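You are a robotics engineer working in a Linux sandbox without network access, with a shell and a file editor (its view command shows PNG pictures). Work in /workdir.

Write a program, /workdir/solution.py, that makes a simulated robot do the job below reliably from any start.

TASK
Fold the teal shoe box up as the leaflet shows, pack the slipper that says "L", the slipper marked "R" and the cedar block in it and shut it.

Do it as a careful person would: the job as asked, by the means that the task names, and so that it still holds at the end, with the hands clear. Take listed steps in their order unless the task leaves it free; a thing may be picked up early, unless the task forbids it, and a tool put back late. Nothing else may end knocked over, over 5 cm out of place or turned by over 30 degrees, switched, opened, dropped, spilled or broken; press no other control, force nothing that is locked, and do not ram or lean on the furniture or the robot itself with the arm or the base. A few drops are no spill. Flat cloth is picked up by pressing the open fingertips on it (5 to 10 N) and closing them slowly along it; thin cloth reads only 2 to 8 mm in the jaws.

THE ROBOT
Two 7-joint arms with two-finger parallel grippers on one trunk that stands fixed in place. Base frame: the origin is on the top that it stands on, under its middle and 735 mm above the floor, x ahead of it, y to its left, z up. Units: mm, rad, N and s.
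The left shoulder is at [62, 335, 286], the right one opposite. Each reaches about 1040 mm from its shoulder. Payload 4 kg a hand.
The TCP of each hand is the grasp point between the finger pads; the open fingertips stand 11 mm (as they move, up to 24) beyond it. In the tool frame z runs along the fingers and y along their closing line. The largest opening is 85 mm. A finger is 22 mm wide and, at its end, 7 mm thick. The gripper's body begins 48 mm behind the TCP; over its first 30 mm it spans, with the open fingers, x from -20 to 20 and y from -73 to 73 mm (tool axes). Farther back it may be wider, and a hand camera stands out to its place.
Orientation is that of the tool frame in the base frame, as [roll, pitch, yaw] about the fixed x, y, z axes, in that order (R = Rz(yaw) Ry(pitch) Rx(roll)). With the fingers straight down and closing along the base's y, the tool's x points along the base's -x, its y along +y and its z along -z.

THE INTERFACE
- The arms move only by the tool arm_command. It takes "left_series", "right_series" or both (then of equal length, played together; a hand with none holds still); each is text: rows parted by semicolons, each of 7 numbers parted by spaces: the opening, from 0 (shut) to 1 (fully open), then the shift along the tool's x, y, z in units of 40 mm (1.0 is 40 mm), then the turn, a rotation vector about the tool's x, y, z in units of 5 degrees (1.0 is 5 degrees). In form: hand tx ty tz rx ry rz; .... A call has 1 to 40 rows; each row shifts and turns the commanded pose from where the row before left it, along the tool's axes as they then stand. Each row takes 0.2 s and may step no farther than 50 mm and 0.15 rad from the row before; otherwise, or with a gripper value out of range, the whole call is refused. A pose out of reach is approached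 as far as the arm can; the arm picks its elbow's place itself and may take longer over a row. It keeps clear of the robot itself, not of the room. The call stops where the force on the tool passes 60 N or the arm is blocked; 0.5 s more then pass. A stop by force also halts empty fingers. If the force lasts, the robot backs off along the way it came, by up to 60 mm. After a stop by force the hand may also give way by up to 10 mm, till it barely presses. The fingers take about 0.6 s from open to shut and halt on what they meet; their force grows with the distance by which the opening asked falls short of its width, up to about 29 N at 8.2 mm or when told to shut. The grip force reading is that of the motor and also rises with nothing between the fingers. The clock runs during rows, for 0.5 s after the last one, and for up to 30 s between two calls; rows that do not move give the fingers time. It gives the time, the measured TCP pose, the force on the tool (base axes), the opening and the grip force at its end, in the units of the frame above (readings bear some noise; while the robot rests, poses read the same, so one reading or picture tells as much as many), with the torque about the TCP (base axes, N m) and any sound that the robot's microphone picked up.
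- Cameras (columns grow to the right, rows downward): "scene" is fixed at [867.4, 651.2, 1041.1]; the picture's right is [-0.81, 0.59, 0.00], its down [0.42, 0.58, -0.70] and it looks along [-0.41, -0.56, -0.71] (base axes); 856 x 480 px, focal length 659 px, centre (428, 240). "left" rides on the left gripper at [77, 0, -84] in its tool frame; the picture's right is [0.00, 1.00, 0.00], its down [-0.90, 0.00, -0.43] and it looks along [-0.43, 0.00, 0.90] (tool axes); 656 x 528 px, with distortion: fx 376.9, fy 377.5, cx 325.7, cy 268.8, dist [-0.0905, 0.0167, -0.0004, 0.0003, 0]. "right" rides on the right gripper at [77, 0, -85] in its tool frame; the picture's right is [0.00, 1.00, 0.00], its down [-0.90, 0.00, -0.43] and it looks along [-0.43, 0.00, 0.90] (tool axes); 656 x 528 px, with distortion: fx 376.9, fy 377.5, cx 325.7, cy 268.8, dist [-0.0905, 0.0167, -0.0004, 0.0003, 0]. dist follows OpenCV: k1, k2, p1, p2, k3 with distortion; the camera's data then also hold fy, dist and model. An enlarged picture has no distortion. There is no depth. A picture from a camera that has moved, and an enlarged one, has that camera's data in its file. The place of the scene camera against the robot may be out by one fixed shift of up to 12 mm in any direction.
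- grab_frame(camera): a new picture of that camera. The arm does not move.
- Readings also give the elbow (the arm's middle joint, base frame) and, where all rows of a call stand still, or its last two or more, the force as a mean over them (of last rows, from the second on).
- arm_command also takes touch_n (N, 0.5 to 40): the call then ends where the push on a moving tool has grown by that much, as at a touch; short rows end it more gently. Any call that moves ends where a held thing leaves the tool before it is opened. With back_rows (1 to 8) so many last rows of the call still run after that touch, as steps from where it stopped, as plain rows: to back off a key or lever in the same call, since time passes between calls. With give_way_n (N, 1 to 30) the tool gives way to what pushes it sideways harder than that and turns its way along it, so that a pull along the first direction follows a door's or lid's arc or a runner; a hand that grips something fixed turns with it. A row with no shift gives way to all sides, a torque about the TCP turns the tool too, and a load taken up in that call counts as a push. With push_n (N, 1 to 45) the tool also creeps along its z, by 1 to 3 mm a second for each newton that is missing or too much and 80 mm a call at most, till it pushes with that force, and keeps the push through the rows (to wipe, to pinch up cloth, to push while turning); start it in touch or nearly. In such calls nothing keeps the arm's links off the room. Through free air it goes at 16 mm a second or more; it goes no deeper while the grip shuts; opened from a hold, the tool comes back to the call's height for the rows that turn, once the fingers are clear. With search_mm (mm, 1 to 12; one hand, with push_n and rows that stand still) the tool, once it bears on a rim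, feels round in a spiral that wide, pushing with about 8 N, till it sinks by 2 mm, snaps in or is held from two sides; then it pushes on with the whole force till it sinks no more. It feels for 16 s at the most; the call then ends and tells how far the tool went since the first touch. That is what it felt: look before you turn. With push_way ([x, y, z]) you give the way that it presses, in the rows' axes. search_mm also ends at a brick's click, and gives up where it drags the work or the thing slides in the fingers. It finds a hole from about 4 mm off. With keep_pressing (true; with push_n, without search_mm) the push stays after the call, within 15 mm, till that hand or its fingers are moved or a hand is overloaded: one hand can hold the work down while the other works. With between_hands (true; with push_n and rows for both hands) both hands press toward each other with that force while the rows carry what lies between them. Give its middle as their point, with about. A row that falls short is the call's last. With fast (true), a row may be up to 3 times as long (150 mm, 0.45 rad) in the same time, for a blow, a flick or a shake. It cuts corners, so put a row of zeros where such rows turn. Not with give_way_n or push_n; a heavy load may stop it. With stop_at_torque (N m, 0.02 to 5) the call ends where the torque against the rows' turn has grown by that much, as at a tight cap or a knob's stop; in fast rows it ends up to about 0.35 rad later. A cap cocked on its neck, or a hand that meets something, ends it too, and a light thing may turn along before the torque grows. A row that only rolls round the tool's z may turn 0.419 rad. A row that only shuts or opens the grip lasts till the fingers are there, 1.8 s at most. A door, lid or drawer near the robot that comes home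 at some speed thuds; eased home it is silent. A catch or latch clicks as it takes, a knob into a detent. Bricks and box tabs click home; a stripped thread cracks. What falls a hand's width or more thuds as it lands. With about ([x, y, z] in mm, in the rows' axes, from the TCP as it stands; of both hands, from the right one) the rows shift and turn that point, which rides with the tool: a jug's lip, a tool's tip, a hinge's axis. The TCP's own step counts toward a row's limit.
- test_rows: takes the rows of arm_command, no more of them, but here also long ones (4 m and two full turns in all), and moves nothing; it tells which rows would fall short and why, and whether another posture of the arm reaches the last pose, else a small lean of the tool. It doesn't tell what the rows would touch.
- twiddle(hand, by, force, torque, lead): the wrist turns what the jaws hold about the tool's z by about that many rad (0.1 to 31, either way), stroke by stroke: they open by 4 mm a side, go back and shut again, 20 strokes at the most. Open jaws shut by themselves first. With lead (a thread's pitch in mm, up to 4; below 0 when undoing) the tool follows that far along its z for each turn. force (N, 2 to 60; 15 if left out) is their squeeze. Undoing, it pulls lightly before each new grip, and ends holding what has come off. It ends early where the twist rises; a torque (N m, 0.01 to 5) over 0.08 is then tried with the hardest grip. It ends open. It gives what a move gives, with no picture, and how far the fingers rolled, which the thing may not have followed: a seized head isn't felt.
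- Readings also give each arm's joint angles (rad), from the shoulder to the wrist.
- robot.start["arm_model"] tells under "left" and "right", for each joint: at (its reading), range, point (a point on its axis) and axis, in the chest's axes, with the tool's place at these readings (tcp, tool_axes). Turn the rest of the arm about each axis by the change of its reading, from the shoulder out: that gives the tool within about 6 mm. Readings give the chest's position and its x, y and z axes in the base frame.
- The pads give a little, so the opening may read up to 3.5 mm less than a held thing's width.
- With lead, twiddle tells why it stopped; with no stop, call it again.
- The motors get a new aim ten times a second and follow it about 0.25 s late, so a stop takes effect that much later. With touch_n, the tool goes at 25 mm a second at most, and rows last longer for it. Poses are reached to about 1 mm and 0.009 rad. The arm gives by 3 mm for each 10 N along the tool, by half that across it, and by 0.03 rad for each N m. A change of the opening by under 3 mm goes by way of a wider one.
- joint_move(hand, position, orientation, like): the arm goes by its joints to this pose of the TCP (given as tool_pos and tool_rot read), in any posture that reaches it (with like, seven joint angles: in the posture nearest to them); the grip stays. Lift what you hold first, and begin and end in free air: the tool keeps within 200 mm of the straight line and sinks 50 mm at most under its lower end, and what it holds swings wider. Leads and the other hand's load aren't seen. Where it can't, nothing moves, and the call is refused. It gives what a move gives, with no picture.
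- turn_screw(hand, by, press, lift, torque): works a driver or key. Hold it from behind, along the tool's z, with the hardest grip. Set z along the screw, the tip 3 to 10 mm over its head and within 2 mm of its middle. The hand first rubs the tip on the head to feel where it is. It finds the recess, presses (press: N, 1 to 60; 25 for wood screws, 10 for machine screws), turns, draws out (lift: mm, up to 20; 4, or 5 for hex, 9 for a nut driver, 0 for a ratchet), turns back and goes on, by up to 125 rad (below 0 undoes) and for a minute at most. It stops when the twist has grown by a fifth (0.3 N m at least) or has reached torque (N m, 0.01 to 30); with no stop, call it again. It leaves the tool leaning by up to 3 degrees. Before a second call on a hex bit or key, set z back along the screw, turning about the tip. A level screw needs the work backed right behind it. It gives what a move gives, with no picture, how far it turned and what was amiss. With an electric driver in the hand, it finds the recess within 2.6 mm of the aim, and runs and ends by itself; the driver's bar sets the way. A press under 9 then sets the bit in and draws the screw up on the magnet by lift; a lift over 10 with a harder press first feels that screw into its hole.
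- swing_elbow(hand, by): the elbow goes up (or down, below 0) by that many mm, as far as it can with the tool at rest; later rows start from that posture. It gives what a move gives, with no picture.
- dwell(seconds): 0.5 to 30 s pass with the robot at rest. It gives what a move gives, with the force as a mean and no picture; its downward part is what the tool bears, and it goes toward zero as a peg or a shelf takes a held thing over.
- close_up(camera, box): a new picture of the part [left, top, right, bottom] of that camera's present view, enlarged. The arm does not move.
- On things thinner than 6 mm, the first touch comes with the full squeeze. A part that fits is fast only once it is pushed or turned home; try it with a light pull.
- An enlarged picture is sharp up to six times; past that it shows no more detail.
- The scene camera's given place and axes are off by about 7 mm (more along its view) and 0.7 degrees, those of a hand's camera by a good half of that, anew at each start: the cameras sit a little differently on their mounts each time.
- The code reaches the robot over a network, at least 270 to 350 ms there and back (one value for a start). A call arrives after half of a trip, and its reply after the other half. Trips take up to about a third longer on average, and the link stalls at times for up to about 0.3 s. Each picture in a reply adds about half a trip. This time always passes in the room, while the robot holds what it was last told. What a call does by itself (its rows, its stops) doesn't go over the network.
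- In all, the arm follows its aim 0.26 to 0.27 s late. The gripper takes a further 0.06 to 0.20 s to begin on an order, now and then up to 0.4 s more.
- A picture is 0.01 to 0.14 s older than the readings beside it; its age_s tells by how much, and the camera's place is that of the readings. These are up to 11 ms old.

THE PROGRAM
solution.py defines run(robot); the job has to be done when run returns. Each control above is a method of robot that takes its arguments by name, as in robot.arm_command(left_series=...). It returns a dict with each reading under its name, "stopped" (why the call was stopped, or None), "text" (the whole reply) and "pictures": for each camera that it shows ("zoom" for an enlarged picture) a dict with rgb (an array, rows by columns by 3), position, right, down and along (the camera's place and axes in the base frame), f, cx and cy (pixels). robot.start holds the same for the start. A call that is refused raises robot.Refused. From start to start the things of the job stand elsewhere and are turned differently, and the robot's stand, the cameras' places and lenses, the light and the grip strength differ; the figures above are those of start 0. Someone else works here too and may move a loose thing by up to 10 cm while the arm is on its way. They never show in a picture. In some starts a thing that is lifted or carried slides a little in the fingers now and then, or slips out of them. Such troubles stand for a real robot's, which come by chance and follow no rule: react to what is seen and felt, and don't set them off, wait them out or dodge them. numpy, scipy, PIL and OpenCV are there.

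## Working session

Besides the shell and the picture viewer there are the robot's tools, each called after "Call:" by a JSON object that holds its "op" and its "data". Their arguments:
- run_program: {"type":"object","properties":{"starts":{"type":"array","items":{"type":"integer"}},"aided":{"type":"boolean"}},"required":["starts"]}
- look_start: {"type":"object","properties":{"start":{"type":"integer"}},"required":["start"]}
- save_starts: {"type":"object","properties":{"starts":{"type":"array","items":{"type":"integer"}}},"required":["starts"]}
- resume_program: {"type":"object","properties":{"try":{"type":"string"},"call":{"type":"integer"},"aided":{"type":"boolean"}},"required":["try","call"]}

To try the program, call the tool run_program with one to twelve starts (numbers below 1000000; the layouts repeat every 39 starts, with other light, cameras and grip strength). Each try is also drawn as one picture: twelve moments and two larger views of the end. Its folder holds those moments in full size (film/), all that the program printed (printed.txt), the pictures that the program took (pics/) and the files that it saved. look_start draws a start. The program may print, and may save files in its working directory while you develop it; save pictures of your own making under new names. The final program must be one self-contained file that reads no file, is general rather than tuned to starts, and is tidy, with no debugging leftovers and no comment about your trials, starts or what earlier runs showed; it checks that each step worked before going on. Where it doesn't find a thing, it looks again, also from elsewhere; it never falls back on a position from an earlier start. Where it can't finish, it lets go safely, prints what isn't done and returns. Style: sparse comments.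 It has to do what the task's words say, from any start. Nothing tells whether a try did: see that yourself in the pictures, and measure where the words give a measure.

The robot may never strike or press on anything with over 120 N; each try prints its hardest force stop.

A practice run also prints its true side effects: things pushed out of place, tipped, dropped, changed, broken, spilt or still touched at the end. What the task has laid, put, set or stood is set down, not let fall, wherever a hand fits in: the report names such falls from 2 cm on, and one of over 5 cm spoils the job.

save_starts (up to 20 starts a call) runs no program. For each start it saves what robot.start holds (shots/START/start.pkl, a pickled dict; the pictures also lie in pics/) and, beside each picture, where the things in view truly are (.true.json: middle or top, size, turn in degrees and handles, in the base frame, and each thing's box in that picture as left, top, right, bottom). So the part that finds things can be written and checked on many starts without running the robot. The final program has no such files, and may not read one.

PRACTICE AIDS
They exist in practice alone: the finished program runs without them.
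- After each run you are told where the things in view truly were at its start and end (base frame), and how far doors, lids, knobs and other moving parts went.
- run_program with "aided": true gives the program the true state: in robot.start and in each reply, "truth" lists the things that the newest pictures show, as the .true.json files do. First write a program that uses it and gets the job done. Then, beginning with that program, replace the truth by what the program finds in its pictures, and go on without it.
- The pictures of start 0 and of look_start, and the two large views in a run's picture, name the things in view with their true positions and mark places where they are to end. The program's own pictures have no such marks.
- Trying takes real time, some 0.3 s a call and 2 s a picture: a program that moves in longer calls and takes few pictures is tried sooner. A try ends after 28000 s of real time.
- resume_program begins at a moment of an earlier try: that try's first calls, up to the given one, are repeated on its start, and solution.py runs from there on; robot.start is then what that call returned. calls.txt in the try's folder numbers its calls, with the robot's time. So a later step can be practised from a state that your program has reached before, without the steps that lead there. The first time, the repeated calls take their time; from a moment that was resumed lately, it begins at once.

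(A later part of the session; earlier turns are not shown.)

```bash
cd /workdir && cat dev/ops.py
```

```text
def holds(points, z=150, leans=(0, 15)):
    role = {}
    for lean in leans:
        for p in points:
            for cam in range(0, 360, 45 if lean else 90):
                for sg in (SIDES if lean else [1]):
                    pose = tip_at(vec(*p, 9 + 11 * sin(lean)), attitude(cam, lean * sg, cam))
                    role[p, cam, lean * sg] = [[raised(pose, z)], [pose]]
    return role
def hold(c, n=30):
    do(c, 1); r.push(c.hand, -EZ, n, keep=True)
def face(point, out, flip=0, lean=0):
    return tip_at(point + turn(EZ, out) @ EX * 11 + EZ * 6.5 * abs(sin(lean)), attitude(out + flip, lean, 0))
def pinches(ys=(45, -45), z=150, low=30):
    role = {}
    for y in ys:
        for cam in (90, -90):
            pose = Pose(vec(76, y, low + 24), attitude(cam), 50)
            role[y, cam] = [[raised(pose, z)], [pose, moved(pose, -2 * EX)]]
    return role
def shift(x, y, a):
    goal = Place(x, y, a)
    way = [Place(*(box.c + (goal.c - box.c) * t)[:2], box.angle + (a - box.angle) * t) for t in np.linspace(0.2, 1, 5)]
    role = {k: p + [[moved(box.local(w(p[1][-1])), gap=0) for w in way]] for k, p in pinches().items()}
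    c, = cast(role); h = c.hand
    do(c, 1); r.grip(h, 0); do(c, 2, 20, 0.1)
    r.grip(h, 50); up(h, 150); setbox(); rep('shifted', h)
def front_ear(s, top=168, first=-80):
    role = {}
    for cam in (90 * s, 0, 180):
        def on(a, z=28):
            d = vec(-sin(a), s * cos(a), 0); n = vec(cos(a), s * sin(a), 0)
            return tip_at(vec(74, 105 * s, z) + 45 * d + n * (1.5 + 12 * (abs(cos(a)) + abs(sin(a)))), attitude(cam))
        role[cam] = [[on(first, 150)], [on(first)], [on(a) for a in (-55, -30, 0, 30, 60, 90, 120, 145, top)], [on(a) for a in (145, 115, 80)] + [on(80, 150)]]
    w, o = cast(role, pinches([-70 * s], low=8)); h = w.hand
    do(o, 1); r.grip(o.hand, 0); r.push(o.hand, -EZ, 20, keep=True); setbox()
    do(w, 1); do(w, 2, 10); do(w, 3, 20)
    r.grip(o.hand, 50); up(o.hand, 150); rep('ear', h); setbox()
def lift_arc(crease, L, angles, lap, bite=3):
    return [(crease + L * cos(a) - bite * cos(a) + 1.5 * sin(a), L * sin(a) - lap) for a in angles]
def double_lift(crease, L, bite=3):
    edge = crease + L
    first = [(edge + 9, -0.3), (edge - bite, -0.3)] + [(crease + L * cos(a) - bite + 1.5 * sin(a), L * sin(a) - 0.5) for a in (8, 16, 24, 32, 38)]
    back = [(edge + 4, 30), (edge + 4, 1)]
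    second = [(edge - bite - 1, 1)] + [(crease + L * cos(a) - bite + 1.5 * sin(a), L * sin(a) - 11) for a in (18, 26, 34, 42)]
    return first, back, second
def back_ears(top=165):
    roles = []
    for s in SIDES:
        role = {}
        for lean in (0, 12, 22):
            at = lambda y, z: face(vec(-104, s * y, z), 90 * s, 0, lean)
            on = lambda a: at(105 + 46 * cos(a) + 1.5 * sin(a), 1.5 + 46 * sin(a) - 1.5 * cos(a))
            role[lean] = [[at(184, 150)], [at(184, 5)]] + [[at(*p) for p in part] for part in double_lift(105, 70)] + [[on(a) for a in (68, 90, 115, 135, 150, top, 172)], [on(a) for a in (150, 120, 85)] + [at(125, 150)]]
        roles.append(role)
    cs_ = cast(*roles)
    for i, st in enumerate((30, 3, 15, 5, 7, 25), 1): do(cs_, i, st)
    setbox()
def side_crease():
    parts = [[(269, 150)], [(269, 5)], [(269, -2), (257, -2)], lift_arc(186, 74, (0, 8, 16, 24, 32, 40, 48), 1.5), [(255, 40), (264, 15), (264, 0)], [(256, 0)] + lift_arc(185, 75, range(20, 91, 10), 11),
             lift_arc(184, 56, (110, 130, 145, 158), 0), [(160, 50), (205, 50), (205, 5)], [(197, -2)], lift_arc(108, 80, (0, 8, 16, 24, 32, 38), 1, 5), [(190, 35), (205, 40), (205, 170)]]
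    cs_ = cast(*[{0: [[face(vec(0, s * y, z), 90 * s) for y, z in part] for part in parts]} for s in SIDES])
    for i, st in enumerate((30, 4, 3, 15, 6, 10, 15, 4, 3, 15), 1): do(cs_, i, st)
    setbox()
def swung(pose, pivot, axis, deg):
    R = turn(axis, deg); return Pose(pivot + R @ (pose.p - pivot), R @ pose.R, pose.gap)
BACK = vec(-74, 0, 1.5)
def ear_swing(s, a0, a1, lean, cam=0, h=42, rr=48, z=190):
    g = Pose(vec(-74 - h * cos(a0) + rr * sin(a0), 105 * s, 1.5 + h * sin(a0) + rr * cos(a0)), attitude(cam, lean, 0), 40)
    g = moved(g, -g.R[:, 2] * 10)
    return [[raised(g, z)], [g], [swung(moved(g, gap=0), BACK, EY, a) for a in np.linspace(0, a1 - a0, 6)]]
def back_roles(s):
    return [{(k, l): ear_swing(s, 0, 35, k) + ear_swing(s, 65, 91, l) for l in (-5, 3, 10) for k in (-10, 0, 10, 20)}, {l: ear_swing(-s, 32, 66, l) for l in (-10, 0, 10)}]
def back_up(s):
    a, b = cast(*back_roles(s))
    prev = None
    for c, i in ((a, 0), (b, 0), (a, 3)):
        mv(c.hand, c.strokes[i] + c.strokes[i + 1], step=30); r.grip(c.hand, 0)
        if prev: r.grip(prev, 40); r.move(prev, moved(r.aim[prev], -r.aim[prev].R[:, 2] * 70 + EZ * 30))
        do(c, i + 2, 30, 0.06); prev = c.hand; setbox()
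    r.push(prev, -EZ, 15, keep=True); rep('held', prev); setbox()
    return b.hand
def roll_role(s, x=5):
    role = {}
    for fw in (0, 10):
        def at(y, z, tilt, gap):
            R = turn(EY, fw) @ attitude(0, tilt, 90 * s); out = np.sign(R[1, 1] * s)
            return tip_at(vec(x, s * y, z), R, gap, (0, out * (gap / 2 if gap else -6.5), 0))
        role[fw] = [[at(215, 170, 35, 0)], [at(205, 14, 35, 0)], [at(y, z, 35, 0) for y, z in [(183, 12)] + lift_arc(108, 76, range(20, 91, 10), 8)],
            [at(y, z, 35, 0) for y, z in ((150, 55), (175, 50), (200, 100))], [at(200, 100, 30, 85)] * 3 + [at(168, 44, 30, 85)],
            [at(y, z, 32, 85) for y, z in lift_arc(108, 68, range(40, 91, 10), 5)],
            [at(110, 63, 35, g) for g in (85, 77, 70, 62, 56)],
            [at(110, 54, 25, 54), at(110, 45, 12, 50)], [at(110, 40, 5, 44), at(110, 36, 0, 36)],
            [at(110, 35, 0, g) for g in (30, 24, 18, 12)]]
    return role
def roll(h, s, shots=(2, 4, 5, 7, 8, 9)):
    c = solo(h, roll_role(s))
    for i, st in enumerate((30, 6, 20, 20, 6, 3, 4, 3, 3), 1):
        do(c, i, st, 0.06)
        if i in shots: see('p%d' % i)
    r.grip(h, 0); rep('squeezed', h); see('squeezed')
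def side_crease():
    parts = [[(269, 150)], [(269, 5)], [(269, -2), (257, -2)], lift_arc(186, 74, (0, 8, 16, 24, 32, 40, 48), 1.5), [(255, 40), (264, 15), (264, 0)], [(256, 0)] + lift_arc(185, 75, range(20, 91, 10), 11),
             lift_arc(184, 54, (110, 130, 145, 160, 172), 0), [(140, 30), (165, 55), (200, 60), (200, 150)]]
    cs_ = cast(*[{0: [[face(vec(0, s * y, z), 90 * s) for y, z in part] for part in parts]} for s in SIDES])
    for i, st in enumerate((30, 4, 3, 15, 6, 10, 20), 1): do(cs_, i, st)
    setbox()
def side_lift(top=42):
    def role(s):
        def at(a, gap):
            R = attitude(0, -a / 4, 90 * s)
            return Pose(vec(0, s * (108 + 76 * cos(a)), 1.5 + 76 * sin(a)) - R[:, 2] * 66, R, gap)
        return {0: [[raised(at(0, 50), 150)], [at(0, 50)], [at(a, 0) for a in np.linspace(8, top, 6)], [at(a, 0) for a in (30, 18)], [raised(at(18, 60), 160)]]}
    cs_ = cast(role(1), role(-1)); do(cs_, 1)
    r.play({c.hand: [moved(r.aim[c.hand], gap=0)] * 2 for c in cs_}); rep('pinch')
    do(cs_, 2, 6); see('lift', half=260); do(cs_, 3, 10)
    r.play({c.hand: [moved(r.aim[c.hand], gap=60)] * 2 for c in cs_}); do(cs_, 4); setbox()
def roll_role(s, x=5):
    role = {}
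    for fw in (0, 10):
        def at(y, z, tilt, gap):
            R = turn(EY, fw) @ attitude(0, tilt, 90 * s); out = np.sign(R[1, 1] * s)
            return tip_at(vec(x, s * y, z), R, gap, (0, out * gap / 2, 0))
        role[fw] = [[at(260, 130, 40, 85)], [at(255, 85, 40, 85), at(190, 9, 40, 85)], [at(174, 9, 40, 85)],
            [at(108 + 65 * cos(a) + 2 * sin(a), 65 * sin(a) - 3, 40 - a / 18, 85) for a in range(20, 91, 10)],
            [at(110, 62, 35, g) for g in (77, 70, 62, 56)],
            [at(110, 54, 25, 54), at(110, 45, 12, 50)], [at(110, 40, 5, 44), at(110, 36, 0, 36)],
            [at(110, 35, 0, g) for g in (30, 24, 18, 12)]]
    return role
def roll(h, s, shots=(1, 3, 5, 6, 7)):
    c = solo(h, roll_role(s))
    for i, st in enumerate((25, 5, 6, 3, 4, 3, 3), 1):
        do(c, i, st, 0.06)
        if i in shots: see('p%d' % i)
    r.grip(h, 0); rep('squeezed', h); see('squeezed')
def roll_role(s, x=0):
    role = {}
    for fw in (0, 10):
        def at(y, z, tilt, gap, lean=fw):
            R = turn(EY, lean) @ attitude(0, tilt, 90 * s); out = np.sign(R[1, 1] * s)
            return tip_at(vec(x, s * y, z), R, gap, (0, out * gap / 2, 0))
        role[fw] = [[at(260, 130, 40, 85)], [at(255, 85, 40, 85), at(192, 6, 40, 85)],
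            [at(175, 6, 40, 85)] + [at(108 + 65 * cos(a) + 2 * sin(a), 65 * sin(a) - 3, 40 - a / 18, 85) for a in range(20, 91, 10)],
            [at(110, 62, 35, g) for g in (77, 70, 62, 56)] + [at(110, 54, 25, 54), at(110, 45, 12, 50), at(110, 40, 5, 44), at(110, 36, 0, 36)] + [at(110, 35, 0, g) for g in (30, 24, 19)] + [at(111, 17, 0, 15, 15)],
            [at(109.75, 16, 0, 9.5, 15)] * 3, [at(109.75, -7, 0, 9.5, 15)] * 2, [at(109.75, 16, 0, 9.5, 15)]]
    return role
def roll(h, s):
    c = solo(h, roll_role(s))
    for i, st in enumerate((25, 6, 5, 3, 2, 5), 1): do(c, i, st, 0.07)
    return c
def sides(h, s):
    roll(h, s); r.grip(h, 0); r.push(h, -EZ, 15, keep=True); setbox()
    o = other(h); r.grip(o, 30); r.move(o, [moved(r.aim[o], -r.aim[o].R[:, 2] * 60 + EZ * 30), raised(r.aim[o], 170)]); rep('off', o); setbox()
    roll(o, -s)
    for k in HANDS: r.grip(k, 40)
    r.play({k: [raised(r.aim[k], 170)] for k in HANDS}); rep('done'); setbox(); see('sides', half=260)
HINGE = vec(-74, 0, 74.5)
def lid_axes(e): return vec(-cos(e), 0, sin(e)), vec(sin(e), 0, cos(e))
def flap_role(e, top=65):
    role = {}
    for lean in (-15, 0):
        for cam in (90, -90):
            C = HINGE + 145 * lid_axes(e - 6)[0]; R = attitude(cam, lean, 0)
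            g = Pose(C - R[:, 2] * 55, R, 85)
            turned = [swung(moved(g, gap=0), C, EY, a) for a in np.linspace(0, top - lean, 7)]
            rest = moved(swung(g, C, EY, 15 - lean), gap=0)
            role[lean, cam] = [[moved(g, EZ * 60)], [g], turned + [rest], [moved(rest, -rest.R[:, 2] * 70, 60)]]
    return role
def wing_pose(s, e, a, gap, beta=30, along=106, out=44):
    u, n = lid_axes(e); w = s * EY * cos(a) + n * sin(a)
    z = -(u * cos(beta) + w * sin(beta)); x = w * cos(beta) - u * sin(beta)
    return Pose(HINGE + s * 97.5 * EY + along * u + out * w - 12 * z, np.array([x, np.cross(z, x), z]).T, gap)
def wing_role(s, e, last=130):
    g = wing_pose(s, 85, 0, 0)
    corner = lambda k: 116 * (lid_axes(k)[0] - lid_axes(85)[0])
    first = moved(g, corner(e) + EX * 10, 85)
    end = wing_pose(s, last, 94, 0)
    return {0: [[moved(first, -first.R[:, 2] * 80)], [first] + [moved(g, corner(k) + EX * 36, 85) for k in np.linspace(e, 80, 4)] + [moved(g, EX * gap * .45, gap) for gap in (70, 55, 40, 25, 10)],
        [wing_pose(s, 85, a, 0) for a in range(0, 96, 19)], [wing_pose(s, k, 94, 0) for k in np.linspace(90, last, 6)], [moved(end, -end.R[:, 2] * 50 + EZ * 10, 30)]]}
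def flap(e):
    c, = cast(flap_role(e)); do(c, 1); see('f0', (-120, 0, 150), 220); r.grip(c.hand, 0); rep('pinch', c.hand); do(c, 2, 20, .1); r.grip(c.hand, 60); do(c, 3); see('f1', (-120, 0, 150), 220); setbox()
def grips(gap): r.play({h: [moved(r.aim[h], gap=gap)] * 2 for h in HANDS}); rep('grips')
def wings(e):
    cs_ = cast(wing_role(1, e), wing_role(-1, e)); do(cs_, 1, 15); see('w0', (-50, 0, 150), 220); grips(0)
    do(cs_, 2, 15, .1); see('w1', (-50, 0, 150), 220); do(cs_, 3, 10, .06); see('w2', (0, 0, 100), 220); grips(30); do(cs_, 4); see('w3', (0, 0, 100), 220); setbox()
def wing_role(s, e, last=128, mid=100, beta=33):
    g = wing_pose(s, mid, 0, 0, beta); end = wing_pose(s, last, 94, 0, beta); role = {}
    for lean in (0, 12):
        over = lambda k, dx: tip_at(HINGE + 116 * lid_axes(k)[0] + vec(dx, 142 * s, -20), attitude(90 * s, lean, 0), 85)
        role[lean] = [[moved(over(e, 15), EZ * 80)], [over(e, 15)] + [over(k, 40) for k in np.linspace(e, 90, 4)] + [moved(g, EX * gap * .45, gap) for gap in (70, 55, 40, 25, 10)],
            [wing_pose(s, mid, a, 0, beta) for a in range(0, 96, 19)], [wing_pose(s, k, 94, 0, beta) for k in np.linspace(mid, last, 6)], [moved(end, -end.R[:, 2] * 50 + EZ * 10, 30)]]
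    return role
def wing_role(s, e, mid=97, beta=15):
    role = {}
    for beta in (15, 5):
      for lean in (0, 12):
        at = lambda a, gap=0: wing_pose(s, mid, a, gap, beta, 104, 46); g = at(0); end = at(70)
        over = lambda k, dx: tip_at(HINGE + 116 * lid_axes(k)[0] + vec(dx, 144 * s, -20), attitude(90 * s, lean, 0), 85)
        turns = (0, 20, 40, 60, 85, 110, 135, 105, 70, 70, 70, 70) if s > 0 else (0, 20, 40, 50, 50, 50, 50, 70, 100, 135, 105, 70)
        role[beta, lean] = [[moved(over(e, 15), EZ * 80)], [over(e, 15)] + [over(k, 40) for k in np.linspace(e, 90, 4)] + [moved(g, EX * gap * .45, gap) for gap in (70, 55, 40, 25, 10)],
            [at(a) for a in turns], [moved(end, -end.R[:, 2] * 30 + end.R[:, 0] * 50, 30)]]
    return role
def wings(e):
    cs_ = cast(wing_role(1, e), wing_role(-1, e)); do(cs_, 1, 15); see('w0', (-50, 0, 150), 220); grips(0)
    do(cs_, 2, 15, .12); see('w1', (-50, 0, 150), 220); grips(30); do(cs_, 3); setbox()
def lid_e():
    for h in HANDS: up(h, 310)
    park('right'); park('left'); see('look', (-50, 0, 150), 220); rep('lid' in spy.fresh); setbox()
    return 90 + spy.truth['lid']['now']
def roll_role(s, x=0):
    role = {}
    for fw in (0, 10):
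        def at(y, z, tilt, gap, lean=fw):
            R = turn(EY, lean) @ attitude(0, tilt, 90 * s); out = np.sign(R[1, 1] * s)
            return tip_at(vec(x, s * y, z), R, gap, (0, out * gap / 2, 0))
        role[fw] = [[at(260, 130, 40, 85)], [at(255, 85, 40, 85), at(192, 6, 40, 85)],
            [at(175, 6, 40, 85)] + [at(108 + 65 * cos(a) + 2 * sin(a), 65 * sin(a) - 3, 40 - a / 18, 85) for a in range(20, 91, 10)],
            [at(110, 62, 35, g) for g in (77, 70, 62, 56)] + [at(110, 54, 25, 54), at(110, 45, 12, 52), at(110, 36, 0, 50, 12), at(115, 23, -8, 48, 15)],
            [at(115 - 5 * t, 23 - t, 8 * t - 8, 48 - 42 * t, 15) for t in np.linspace(0, 1, 13)] + [at(105, 22, 0, 0, 15)] * 2,
            [at(112, 22, 0, 14, 15)] * 2 + [at(112, 16, 0, 14, 15)] + [at(109.75, 16, 0, 9.5, 15)] * 3, [at(109.75, -7, 0, 9.5, 15)] * 2, [at(109.75, 12, 0, 9.5, 15)]]
    return role
def roll(h, s):
    c = solo(h, roll_role(s))
    for i, st in enumerate((25, 6, 5, 3, 3, 2, 5), 1): do(c, i, st, 0.07)
    return c
```

```bash
cd /workdir && cat dev/ops2.py; echo ------; for f in dev/e[1-9].py; do echo "## $f"; cat $f; done
```

```text
def pack_role(src, grip, spots, gap, z0=8, leans=(0, 15, -15, 28, -28)):
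    role = {}
    for lean in leans:
        for cam in (0, 180):
            for x, y, z, yaw, roll in spots:
                g = tip_at(grip + EZ * 11 * abs(sin(lean)), attitude(cam, lean, 0), gap)
                R = turn(EY, roll) @ turn(EZ, yaw)
                a = box.local(src(moved(g, EZ * z0, 85))); b = Pose(R @ g.p + vec(x, y, z), R @ g.R, 0)
                role[lean, cam, x, yaw] = [[raised(a, 170)], [moved(a, -a.R[:, 2] * 50), a], [raised(moved(a, gap=0), 170)], [raised(b, 170)], [moved(b, EZ * 12)], [moved(b, -EZ * 4)]]
    return role
def pack(t, grip, spots, gap):
    c, = cast(pack_role(Place(*t['centre'][:2], t['yaw']), grip, spots, gap)); h = c.hand
    do(c, 1); r.grip(h, 0); rep('grip', h); do(c, 2); r.grip(h, 0); rep('weigh', h); do(c, 3); see('held', tuple(box.local(tip_of(r.pose[h]))), 150); do(c, 4)
    print(mv(h, c.strokes[5], step=2, touch_n=3)); rep('down', h); see('down', half=150)
    r.grip(h, r.pose[h].gap + 9); r.move(h, [moved(r.aim[h], -r.aim[h].R[:, 2] * 60), raised(r.aim[h], 170)]); rep('out', h); setbox()
    return c
def handview(name, h):
    spy.n += 1; cv2.imwrite('v%02d_%s.png' % (spy.n, name), r.picture(h)['rgb'][:, :, ::-1])
HINGE = vec(-80, 0, 74.3)
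def wing_role(s, e, mid=95, top=120):
    role = {}
    for beta in (15, 5):
      for lean in (0, 12):
        at = lambda a, gap=0: wing_pose(s, mid, a, gap, beta, 100, 46); g = at(0); end = at(58)
        edge = lambda k: HINGE + 122 * lid_axes(k)[0]
        over = lambda k, dx: tip_at(vec(edge(k)[0] + dx, 146 * s, edge(k)[2] - np.interp(k, [e, 90], [24, 36])), attitude(90 * s, lean, 0), 85)
        turns = (0, 20, 40, 60, 80, 100, top, 90, 58, 58, 58) if s > 0 else (0, 20, 40, 60, 60, 60, 60, 90, top, 90, 58)
        role[beta, lean] = [[moved(over(e, 15), EZ * 80)], [over(e, 15)]] + [[over(k, 40)] for k in np.linspace(e, 90, 4)] + [[moved(g, EX * gap * .45, gap) for gap in (70, 55, 40, 25, 10)],
            [at(a) for a in turns], [moved(end, -end.R[:, 2] * 30 + end.R[:, 0] * 50, 30)]]
    return role
def wings(e):
    cs_ = cast(wing_role(1, e), wing_role(-1, e)); do(cs_, 1, 20); see('w0', (-50, 0, 150), 220)
    for i in range(2, 7): do(cs_, i, 5)
    see('w0', (-50, 0, 150), 220); grips(0)
    do(cs_, 7, 15, .12); see('w1', (-50, 0, 150), 220); grips(30); do(cs_, 8); setbox()
def lid_e():
    for h in HANDS: up(h, 310)
    park('right'); park('left'); see('look', (-50, 0, 150), 220); rep('lid' in spy.fresh); setbox()
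    return 85.3 + spy.truth['lid']['now']
def flap_role(e, low=38):
    role = {}
    for top in (75, 65, 55):
      for lean in (max(e - 90, -15), 0):
        for cam in (90, -90):
            crease = lambda k: HINGE + 145 * lid_axes(k)[0]
            at = lambda k, l, gap=0, d=58: Pose(crease(k) - attitude(cam, l, 0)[:, 2] * d, attitude(cam, l, 0), gap)
            g = at(e - 0.12 * (90 - e), lean, 85)
            role[top, lean, cam] = [[moved(g, EZ * 70)], [g], [at(k, l) for k, l in zip(np.linspace(e, low, 7), np.linspace(lean, top, 7))], [at(k, l) for k, l in zip(np.linspace(low, 65, 4), np.linspace(top, 40, 4))], [at(65, 40, 60, 130)]]
    return role
def flap(e):
    c, = cast(flap_role(e)); do(c, 1); see('f0', (-120, 0, 150), 220); r.grip(c.hand, 0); rep('pinch', c.hand); do(c, 2, 20, .1); see('f1', (-120, 0, 150), 220); do(c, 3, 15, .1); r.grip(c.hand, 60); do(c, 4); setbox()
def wing_role(s, e, mid=95, top=120):
    role = {}
    for beta in (15, 5):
      for lean in (0, 12):
        at = lambda a, gap=0: wing_pose(s, mid, a, gap, beta, 100, 46); g = at(0); end = at(58)
        edge = lambda k: HINGE + 122 * lid_axes(k)[0]
        over = lambda k, dx, lap: tip_at(vec(edge(k)[0] + dx, 146 * s, edge(k)[2] - lap), attitude(90 * s, lean, 0), 85, (0, 0, 0))
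        turns = (0, 20, 40, 60, 80, 100, top, 90, 58, 58, 58) if s > 0 else (0, 20, 40, 60, 60, 60, 60, 90, top, 90, 58)
        ks = np.linspace(e, 90, 5); laps = np.array((32, 26, 21, 20, 30)) + 42 * sin(lean)
        role[beta, lean] = [[over(e, 20, -50)], [over(e, 25, laps[0])]] + [[over(k, 40, lap)] for k, lap in zip(ks[1:], laps[1:])] + [[moved(g, EX * gap * .45, gap) for gap in (70, 55, 40, 25, 10)],
            [at(a) for a in turns], [moved(end, -end.R[:, 2] * 30 + end.R[:, 0] * 50, 30)]]
    return role
def squeeze_role(s, e, a0, last=145):
    role = {}
    for fw in (0, 12):
        def at(k, a, tilt, w=45):
            u, n = lid_axes(k); R = turn(EY, fw) @ attitude(90 * s, tilt, 90 * s)
            return tip_at(HINGE + 95 * u + n * (w * sin(a) - 1.5 * cos(a)) + s * EY * (97.5 + w * cos(a) + 1.5 * sin(a)), R, 0, (-11, 0, 0))
        first = moved(at(e, a0, 18), s * EY * 28); end = moved(at(last, 102, 26), s * EY * 35)
        role[fw] = [[moved(first, EZ * 70)], [first], [at(e, a, 18) for a in np.linspace(a0, 102, 4)], [at(k, 102, t) for k, t in zip(np.linspace(e, 105, 6), np.linspace(18, 22, 6))], [at(k, 102, t) for k, t in zip(np.linspace(110, last, 5), np.linspace(22, 26, 5))], [end, raised(end, 230)]]
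    return role
def squeeze(e, a0):
    cs_ = cast(squeeze_role(1, e, a0), squeeze_role(-1, e, a0))
    for i, st in enumerate((25, 6, 10, 6, 15), 1):
        do(cs_, i, st)
        if i in (2, 4, 5): see('q%d' % i, (0, 0, 100), 200)
    setbox()
def tuck_role(e, a0):
    role = {}
    for lean in (25, 15):
        for cam in (90, -90):
            R = attitude(cam, lean, 0); gap = 62
            def at(k, a, d=42):
                u, n = lid_axes(k)
                return tip_at(HINGE + u * (145 + d * cos(a) + 1.5 * sin(a)) + n * (d * sin(a) - 1.5 * cos(a)), R, gap, (0, np.sign(R[0, 1]) * gap / 2, 0))
            first = moved(at(e, a0), vec(20, 0, 12)); end = at(160, 106); top = tip_at(vec(42, 0, 140), attitude(cam), 0)
            role[lean, cam] = [[raised(first, 240)], [first], [at(e, a) for a in np.linspace(a0, 106, 4)], [at(k, 106) for k in np.linspace(e, 160, 4)], [moved(end, vec(12, 0, 5), 85), moved(end, vec(20, 0, 55), 85), moved(top, gap=85)], [top] * 4, [raised(top, 72)]]
    return role
def backing():
    return {(cam, lean): [[tip_at(vec(-105, 0, z), attitude(cam, lean, 0)) for z in (230,)], [tip_at(vec(-105, 0, 55), attitude(cam, lean, 0)), tip_at(vec(-95, 0, 55), attitude(cam, lean, 0))]] for lean in (-10, 0) for cam in (90, -90, 180)}
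def tuck(e, a0):
    w, o = cast(tuck_role(e, a0), backing()); do(o, 1)
    for i, st in enumerate((25, 5, 5, 15, 15), 1):
        do(w, i, st)
        if i in (2, 3, 4): see('t%d' % i, (0, 0, 100), 200)
    print(mv(w.hand, w.strokes[6], step=4, touch_n=10)); rep('pressed', w.hand); up(w.hand, 200); r.move(o.hand, moved(r.aim[o.hand], -box.R[:, 0] * 10)); up(o.hand, 200)
def wing_role(s, e, top=118):
    role = {}
    for beta in (32, 24):
        at = lambda a, gap=0: wing_pose(s, e, a, gap, beta, 98, 44); g = at(0, 60); end = at(56)
        turns = (0, 20, 40, 60, 80, 100, top, 90, 56, 56, 56) if s > 0 else (0, 20, 40, 56, 56, 56, 56, 90, top, 90, 56)
        role[beta] = [[moved(g, -g.R[:, 2] * 70)], [g], [at(a) for a in turns], [moved(end, -end.R[:, 2] * 55 + end.R[:, 0] * 20, 30)]]
    return role
def wings(e):
    cs_ = cast(wing_role(1, e), wing_role(-1, e)); do(cs_, 1, 20); grips(0); see('w0', (-50, 0, 150), 220)
    do(cs_, 2, 15, .12); see('w1', (-50, 0, 150), 220); grips(30); do(cs_, 3); setbox()
def flap_role(e, low=38):
    role = {}
    for top in (60, 50):
      for lean in (max(e - 90, -15), 0):
        for cam in (90, -90):
            crease = lambda k: HINGE + 145 * lid_axes(k)[0]
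            at = lambda k, l, gap=0, d=58: Pose(crease(k) - attitude(cam, l, 0)[:, 2] * d, attitude(cam, l, 0), gap)
            g = at(e - 0.12 * (90 - e), lean, 85)
            role[top, lean, cam] = [[moved(g, EZ * 70)], [g], [at(k, l) for k, l in zip(np.linspace(e, low, 7), np.linspace(lean, top, 7))], [at(k, l) for k, l in zip(np.linspace(low, 46, 4), np.linspace(top, 22, 4))], [at(46, 22, 60, 130)]]
    return role
def raise_role(e, top=102):
    role = {}
    for lean in (0, 10):
      for y in (0, 50, -50):
        for cam in (90, -90, 0):
            at = lambda k, back=0, lap=25: tip_at(HINGE + 145 * lid_axes(k)[0] + vec(-12 - back, y, -lap), attitude(cam, lean, 0))
            role[lean, y, cam] = [[at(e, 20, -90)], [at(e, 20, 30)], [at(k, 0, lap) for k, lap in zip(np.linspace(e, top, 7), np.linspace(30, 18, 7))], [at(top, 40, 18), at(top, 40, -60)]]
    return role
def lid_up(e):
    w, o = cast(raise_role(e), pinches([50, -50], low=45)); do(o, 1); r.grip(o.hand, 0)
    do(w, 1); see('r0', (-50, 0, 150), 220); do(w, 2, 10); do(w, 3, 15); r.grip(o.hand, 40); up(o.hand, 150); setbox()
def wing_role(s, e, top=135):
    role = {}
    for beta in (15, 8):
        at = lambda a, gap=0: wing_pose(s, e, a, gap, beta, 100, 46); g = at(0, 60); end = at(66)
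        turns = (0, 20, 40, 60, 85, 110, top, 100, 60, 60, 60, 66) if s > 0 else (0, 20, 40, 50, 50, 50, 50, 60, 100, top, 100, 66)
        role[beta] = [[moved(g, -g.R[:, 2] * 70)], [g], [at(a) for a in turns], [moved(end, -end.R[:, 2] * 55 + end.R[:, 0] * 20, 30)]]
    return role
def raise_role(e, a, top=102):
    role = {}
    for lean in (0, 10):
      for y in (0, 55, -55):
        for cam in (0, 90, -90):
            def at(k, back=0, lift=0):
                crease = HINGE + 145 * lid_axes(k)[0]; way = lid_axes(k + a)[0]; R = attitude(cam, lean, 0)
                p = crease + 35 * way; p = p + EX * min(0, 35 * (way[0] - way[2] * sin(lean)))
                return tip_at(p + vec(-12 - back, y, lift), R)
            role[lean, y, cam] = [[at(e, 20, 70)], [at(e, 20)], [at(k) for k in np.linspace(e, top, 7)], [at(top, 25, 10), at(top, 25, 60)]]
    return role
def lid_up(e):
    w, o = cast(raise_role(e, spy.truth['tuck flap']['now']), pinches([60, -60], low=45)); do(o, 1); r.grip(o.hand, 0)
    do(w, 1); do(w, 2, 10); see('r0', (-50, 0, 150), 220); do(w, 3, 15); r.grip(o.hand, 40); up(o.hand, 150); setbox()
def flap_role(e, s, a=70):
    role = {}
    crease = lambda k: HINGE + 145 * lid_axes(k)[0] + s * 40 * EY
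    low = min(e, 64); top = a + low - 90; high = 100 if e > 70 else 108
    for lean in (max(e - 90, -15), 0):
        for cam in (90 * s, -90 * s):
            at = lambda k, l, gap=0, d=58: Pose(crease(k) - attitude(cam, l, 0)[:, 2] * d, attitude(cam, l, 0), gap)
            g = at(e - 0.12 * (90 - e + lean), lean, 85)
            role[lean, cam] = [[moved(g, EZ * 70)], [g], [at(k, l) for k, l in zip(np.linspace(e, low, 6), np.linspace(lean, top, 6))], [at(k, l) for k, l in zip(np.linspace(low, high, 6), np.linspace(top, high - 55, 6))] + [at(96, 41), at(88, 33)], [at(88, 33, 40, 120)]]
    return role
def side_pinches(s):
    return {(x, cam): [[tip_at(vec(x, 105 * s, z), attitude(cam), 36)] for z in (160, 54)] for x in (20, 45) for cam in (0, 180)}
def flap(e):
    both = [[flap_role(e, s), side_pinches(-s)] for s in SIDES]
    w, o = cast(*max(both, key=lambda roles: pl.cast(roles, box)[0])); do(o, 1); r.grip(o.hand, 0); rep('anchor', o.hand)
    do(w, 1); r.grip(w.hand, 0); rep('pinch', w.hand); do(w, 2, 20, .1); see('f1', (-50, 0, 150), 220); do(w, 3, 15, .1); r.grip(w.hand, 40); do(w, 4); r.grip(o.hand, 36); up(o.hand, 160); setbox()
def wing_role(s, e, last=136, a=95):
    role = {}
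    for beta in (20,):
        at = lambda k, a, gap=0: wing_pose(s, k, a, gap, beta, 100, 46); g = at(e, 0, 60); end = at(last, 91)
        role[beta] = [[moved(g, -g.R[:, 2] * 70)], [g], [at(e, k) for k in np.linspace(0, a, 6)], [at(k, a) for k in np.linspace(e, last, 8)] + [end], [moved(end, -end.R[:, 2] * 50, 14), moved(end, -end.R[:, 2] * 70 + s * EY * 90, 14), moved(end, -end.R[:, 2] * 70 + s * EY * 90 + EZ * 120, 14)]]
    return role
def tuck_role(e, a0, s):
    role = {}
    for lean in (20, 12):
        for cam in (90 * s, -90 * s):
            R = attitude(cam, lean, 0); gap = 62
            def at(k, a, d=40):
                u, n = lid_axes(k)
                return tip_at(HINGE + s * 25 * EY + u * (145 + d * cos(a) + 1.5 * sin(a)) + n * (d * sin(a) - 1.5 * cos(a)), R, gap, (0, np.sign(R[0, 1]) * gap / 2, 0))
            end = at(160, 106); top = tip_at(vec(42, 0, 150), attitude(cam), 0)
            role[lean, cam] = [[raised(at(e, a0), 260)], [at(e, a0 + 3)], [at(e + 2, a) for a in np.linspace(a0, 106, 6)], [at(k, 106) for k in np.linspace(e + 2, 160, 4)], [moved(end, vec(12, 0, 5), 85), moved(end, vec(20, 0, 65), 85), moved(top, gap=85)], [top] * 4, [raised(top, 72)]]
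    return role
def backing(y):
    role = {}
    for side in (0, 20, -20, 32, -32):
      for lean in (-10, 0):
        for cam in (90, -90):
            R = turn(EX, -side) @ attitude(cam, lean, 0); p = tip_at(vec(-108, y, 55) + R[:, 2] * [0, 20, 0], R)
            role[side, lean, cam] = [[raised(p, 260)], [p, moved(p, EX * 14)]]
    return role
def wing_role(s, e, last=135, a=94, beta=13):
    at = lambda k, a, gap=0: wing_pose(s, k, a, gap, beta, 113, 51); g = at(e, 0, 50); end = at(last, 91)
    out = Pose(end.p - end.R[:, 2] * 30, turn(EY, -6) @ end.R, 16); away = Pose(out.p + s * EY * 80 + EZ * 10, turn(EY, -15) @ end.R, 16)
    return {0: [[moved(g, -g.R[:, 2] * 50)], [g], [at(e, k) for k in np.linspace(0, a, 6)], [at(k, a) for k in np.linspace(e, last, 8)] + [end], [out, away, Pose(away.p + EZ * 100, turn(EY, -45) @ end.R, 16)]]}
def close(e, s, a0, last=135):
    cs_ = cast(wing_role(s, e), wing_role(-s, e)); a, b = cs_; do(cs_, 1, 20); grips(0); see('w0', (-50, 0, 150), 220)
    do(cs_, 2, 15, .12); see('w1', (-50, 0, 150), 220); do(cs_, 3, 10, .06); see('w2', (0, 0, 120), 220)
    r.grip(a.hand, 16); do(a, 4); w = solo(a.hand, tuck_role(last, a0, s)); do(w, 1, 15); see('w3', (0, 0, 120), 220)
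    r.grip(b.hand, 16); do(b, 4); see('w4', (0, 0, 120), 220); setbox()
    o = pl.cast([{0: w.strokes}, backing(25 * s)], box, hands=[w.hand])[1][1]; print(o.key); r.enter(o.hand, box(sum(o.strokes, [])), o.posture); do(o, 1, 15)
    for i, st in enumerate((5, 5, 15, 15), 2):
        do(w, i, st)
        if i in (2, 3, 4): see('t%d' % i, (0, 0, 100), 200)
    print(mv(w.hand, w.strokes[6], step=4, touch_n=10)); rep('pressed', w.hand); up(w.hand, 200); r.move(o.hand, moved(r.aim[o.hand], -box.R[:, 0] * 10)); up(o.hand, 200)
def tuck_role(e, a0, s, top=118):
    role = {}
    for lean in (20, 12):
        for cam in (90 * s, -90 * s):
            R = attitude(cam, lean, 0); gap = 60
            def at(k, a, d=40):
                u, n = lid_axes(k)
                return tip_at(HINGE + s * 25 * EY + u * (145 + d * cos(a) + 1.5 * sin(a)) + n * (d * sin(a) - 1.5 * cos(a)), R, gap, (0, np.sign(R[0, 1]) * gap / 2, 0))
            end = at(164, 110, 34); top_ = tip_at(vec(42, 0, 160), attitude(cam), 0)
            role[lean, cam] = [[raised(at(e, a0), 260)], [at(e, a0 + 3)], [at(k, a) for k, a in zip(np.linspace(e + 2, 145, 6), np.linspace(a0, top, 6))], [at(152, top), at(158, top, 37), end], [moved(end, vec(12, 0, 5), 85), moved(end, vec(20, 0, 75), 85), moved(top_, gap=85)], [top_] * 4, [raised(top_, 72)]]
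    return role
------
## dev/e1.py
def run(robot):
    r = Rig(robot)
    b = r.truth['']; B = rot(EZ, b['yaw'] - 90); c = np.array(b['centre']) * [1, 1, 0]
    W = lambda *p: c + B @ np.array(p, float)
    t = time.time()
    # camera straight down
    Rl = B @ frame(-EZ, -EX) @ rot(EY, 25.5)
    def cam_at(p): return (p - Rl @ np.array([77, 0, -85]), Rl)
    o = r.go(right=cam_at(W(0, 0, 420))); print(o['text'], o.keys(), o['pictures'].keys(), time.time() - t)
    r.snap('right', 'a')
    for i, p in enumerate([(40, -150, 230), (40, 150, 230), (-110, -120, 260)]):
        o = r.go(right=cam_at(W(*p))); print(r.err, r.q['right'], time.time() - t)
        r.snap('right', f'b{i}')
    print(r.truth.keys())
    # view the left gripper
    r.go(right=([400, -200, 300], frame(-EZ, -EX)))
    r.jump('left', [400, 500, 300], frame(-EZ, -EX))
    r.go(left=(np.array([400, 250, 200.]), frame(-EZ, -EX)))
    Rs = frame(EY, EZ) @ rot(EY, 25.5) @ rot(EY, -10)
    o = r.jump('right', np.array([400, -150, 350]) - Rs @ np.array([77, 0, -85]), Rs); print(o['text'])
    r.snap('right', 'g0')
    r.go(left=(None, frame(-EZ, EY))); r.snap('right', 'g1')
    r.go(left=(None, None, 0)); r.snap('right', 'g2')
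    r.zoom('right', r.p['left'] + [0, 0, 50], 90, 'z2')
    r.go(left=(None, None, 0.5))
    r.zoom('right', r.p['left'] + [0, 0, 50], 90, 'z1')
    r.go(left=(None, None, 1))
    r.zoom('right', r.p['left'] + [0, 0, 50], 90, 'z0')
    o = r.go(left=(None, frame(-EZ, -EX), 0))
    r.zoom('right', r.p['left'] + [-20, 0, 70], 110, 'z3')
    print(o['text'], time.time() - t)
## dev/e2.py
def run(robot):
    r = Rig(robot)
    r.go(right=(np.array([400, -200, 300]), frame(-EZ, -EX)))
    r.go(left=(np.array([400, 250, 200.]), frame(-EZ, -EX)))
    Rs = frame(EY, EZ) @ rot(EY, 25.5)
    o = r.go(right=(np.array([400, -150, 250]) - Rs @ np.array([77, 0, -85]), Rs)); print(o['text'], r.err)
    def z(n, d, h):
        print(n, r.p['left'], r.R['left'].round(2).tolist(), r.w['left']); r.zoom('right', r.p['left'] + d, h, n)
    z('z4', [-20, 0, 90], 130)
    r.go(left=(None, None, 0)); r.go(left=(None, None, 0))
    z('z3', [0, 0, 30], 60)
    r.go(left=(None, frame(-EZ, EY)))
    z('z2', [0, 0, 50], 90)
    r.go(left=(None, None, 0.5))
    z('z1', [0, 0, 50], 90)
    r.go(left=(None, None, 1))
    z('z0', [0, 0, 50], 90)
## dev/e3.py
def run(robot):
    setup(robot)
    zr = [0, 0.4, -1]
    zl = [-0.35, 0, -1]
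    L = lambda x, z: (T((x, 50, z), zl, EX)[0] + T((x, 50, z), zl, EX)[1][:, 0] * 11, T((x, 50, z), zl, EX)[1], 0)
    r.go(right=[T((-30, -60, 200), zr), T((-30, -60, 8), zr)], left=[T((160, 60, 200), x=EX + 0.01 * EY), T((165, 50, 12), x=EX)])
    o = r.go(right=[(None,)] * 5, push_n=15, keep_pressing=True); rep('hold', 'right'); print(extra(o))
    r.go(left=T((161, 50, -1), x=EX)); rep('down')
    r.go(left=[(None,)] * 4, push_n=5, push_way=[-1, 0, 0]); rep('push')
    e = (B.T @ (r.p['left'] - c))[0] - 11
    def A(a):
        t = np.radians(a); return T((e - 73 + 11 + 73 * np.cos(t) + 1.5 * np.sin(t), 50, -1 + 73 * np.sin(t)), x=EX)
    o = r.go(left=[(None,)] * 2 + [A(a) for a in range(0, 41, 4)], push_n=5, push_way=[-1, 0, 0]); rep(40); print(extra(o))
    if r.truth['front wall']['now'] < 20:
        r.go(left=[T((175, 50, 60), x=EX), T((175, 50, -20), x=EX), L(150, -25), L(140, -25), L(135, 0), L(115, 25)], step=10); rep('under')
    r.go(left=[L(160, 30)]); rep('rel')
    for a in [60, 90, 105, 120, 135, 150]:
        def P(a):
            t = np.radians(a); return L(74 + 50 * np.cos(t) + 1.5 * np.sin(t), 1.5 + 50 * np.sin(t) - 1.5 * np.cos(t))
        a0 = int(r.truth['front wall']['now'])
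        r.go(left=[L(160, 10), L(130, 10)] + [P(k) for k in range(15, a + 1, 15)], step=10); wait(2); rep(a)
        r.go(left=[P(k) for k in range(a, 14, -15)] + [L(160, 10)], step=10); print('rel', r.angles()); wait(5); print('5s', r.angles());
    wait(30); print('30s', r.angles())
    wait(30); print('60s', r.angles())
## dev/e4.py
def run(robot):
    setup(robot)
    r.enter('left', [(np.array([400, 250, 300.]), frame(-EZ, EX), 0)])
    r.enter('right', [TP((0, 0, 150))])
    mv('right', TP((0, 0, 8)))
    for n, d in [(5, [30, 0, 0]), (20, [30, 0, 0]), (20, [-30, 0, 0]), (20, [0, 30, 0]), (20, [0, -30, 0])]:
        press('right', n, False); rep('press', 'right')
        mv('right', (r.cp['right'] + d,), step=5, push_n=n); rep('drag', 'right')
    up('right', 40); print(r.err); setbox()
    mv('right', [TP((110, -230, 40)), TP((110, -230, 5))])
    press('right', 10, False); rep('table', 'right')
    mv('right', (r.cp['right'] + B @ [0, 20, 0],), step=3, push_n=10); rep('slide', 'right')
    up('right', 40); print(r.err)
    mv('right', [TP((-100, -230, 40)), TP((-100, -230, 5))])
    press('right', 2, False); rep('table', 'right')
    mv('right', (r.cp['right'] + B @ [50, 0, 0],), step=3, push_n=2); rep('shove', 'right')
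    up('right', 40); setbox()
    mv('right', [TP((0, 0, 40), g=1), TP((0, 0, 8), g=1)])
    press('right', 30, False); rep('press', 'right'); print(r.w)
    mv('right', (r.cp['right'] + [30, 0, 0],), step=5, push_n=30); rep('drag', 'right')
    mv('right', (None, rot(EZ, -30) @ r.cR['right']), turn=0.04, push_n=30); rep('turn', 'right'); print(r.tq['right'] * 100)
    up('right', 100); see('end', (-100, 0, 0), 300)
## dev/e5.py
def run(robot):
    setup(robot)
    zr = [0.2, 0.4, -1]
    r.enter('right', [TP((-30, -60, 150), zr), TP((-30, -60, 8), zr)])
    mv('right', TP((-30, -60, 8), zr)); press('right', 30); rep('hold', 'right')
    zl = [-0.27, 0, -1]
    L = lambda x, z: TP((x, 50, z), zl, EX, 0, (-11, 0, 0))
    r.enter('left', [TP((0, 150, 150)), L(160, 0)])
    mv('left', TP((0, 150, 6))); press('left', 8, False)
    for i in range(2): mv('left', (r.cp['left'] + [20, 0, 0],), step=4, push_n=8); wait(2); rep('card')
    up('left', 30); mv('left', TP((85, 220, 30))); mv('left', TP((90, 220, 4))); press('left', 8, False)
    for i in range(2): mv('left', (r.cp['left'] + [0, 20, 0],), step=4, push_n=8); wait(2); rep('table')
    up('left', 30)
    r.go(left=[L(160, 40), L(152, -3)]); rep('down')
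    pw = list(map(float, r.cR['left'].T @ B @ -EX))
    r.go(left=[(None,)] * 4, push_n=10, push_way=pw); rep('push')
    p0 = r.cp['left'].copy()
    def A(a):
        t = np.radians(a); return (p0 + B @ [73 * (np.cos(t) - 1), 0, 73 * np.sin(t)],)
    o = r.go(left=[(None,)] * 2 + [A(a) for a in range(0, 21, 4)], push_n=10, push_way=pw); rep(20)
    r.go(left=L(160, 20)); rep('rel')
    def P(a):
        t = np.radians(a); return L(74 + 60 * np.cos(t) + 1.5 * np.sin(t), 1.5 + 60 * np.sin(t) - 1.5 * np.cos(t))
    zl = [-0.6, 0, -1]
    r.go(left=[L(160, -15), L(140, -15)] + [P(a) for a in range(0, 50, 10)], step=10)
    for a in [60, 75, 90, 105, 120, 135, 150, 160, 150, 135, 120, 105, 90, 75]:
        zl = [-0.6 if a < 80 else -.27, 0, -1]
        setbox(); r.go(left=P(a), step=5); wait(8); t = np.radians(r.truth['front wall']['now']); f = B.T @ r.f['left']
        print(a, 'M %.3f' % (0.06 * (f[0] * np.sin(t) - f[2] * np.cos(t))), f, r.angles())
    zl = -EZ
    r.go(left=[L(120, 100), L(30, 100), L(30, 55)])
    for a in [75, 60, 40, 20, 2]:
        t = np.radians(a); q = lambda t: L(74 - 23.5 + 55 * np.cos(t), 3 + 55 * np.sin(t))
        r.go(left=[q(u) for u in np.linspace(1.6, t, 5)], step=10); wait(8);  t = np.radians(r.truth['front wall']['now']); f = B.T @ r.f['left']
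        print(a, 'M %.3f' % (0.055 * (f[0] * np.sin(t) - f[2] * np.cos(t))), f, r.angles())
        r.go(left=[q(u) for u in np.linspace(t, 1.9, 5)], step=10); print('rel', r.angles())
    r.go(left=(r.cp['left'] + [0, 0, 100],), right=(r.cp['right'] + [0, 0, 100],))
## dev/e6.py
def run(robot):
    setup(robot); park('right'); park('left')
    front_wall(-1); see('front')
    if r.truth['front wall']['now'] < 60: return
    park('left'); grip_front('right', -45, 1); shift('right', 400, -110, -15); let_go('right')
    lift_ear(1)
    back_wall(1)
## dev/e7.py
def run(robot):
    setup(robot); h='right'; n=EX; L=73
    p0 = r.cp[h].copy(); a0=0
    for a in (1,2,3,5,7,9,12,15,18,21,24,28,32,36,40):
        d=B @ (n * L * (cs(a)[0] - cs(a0)[0]) + EZ * L * (cs(a)[1]-cs(a0)[1])); a0=a
        mv(h, [(r.cp[h]+d,)], push_n=10, push_way=[-1, 0, 0], keep_pressing=True); rep(a, h)
## dev/e8.py
def run(robot):
    setup(robot); h = back_up(1); roll(h, -1)
## dev/e9.py
def run(robot):
    setup(robot); see('a'); setbox(); w = Choice('left', 0, tuck_role(135, 33, 1)[20, 90], 0, 0, 0); o = 'right'
    r.move(o, moved(r.aim[o], box.R[:, 0] * 4)); rep('back', o)
    for i, st in enumerate((5, 5, 15, 15), 2):
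        do(w, i, st)
        if i in (2, 3, 4): see('t%d' % i, (0, 0, 100), 200)
    print(mv(w.hand, w.strokes[6], step=4, touch_n=12)); rep('pressed', w.hand); r.push(w.hand, -EZ, 15); rep('pushed', w.hand); see('p'); up(w.hand, 200); r.move(o, moved(r.aim[o], -box.R[:, 0] * 10)); up(o, 200)
    lid_e(); spy.dwell(seconds=30); see('end'); rep('end'); print(spy.fresh)
```

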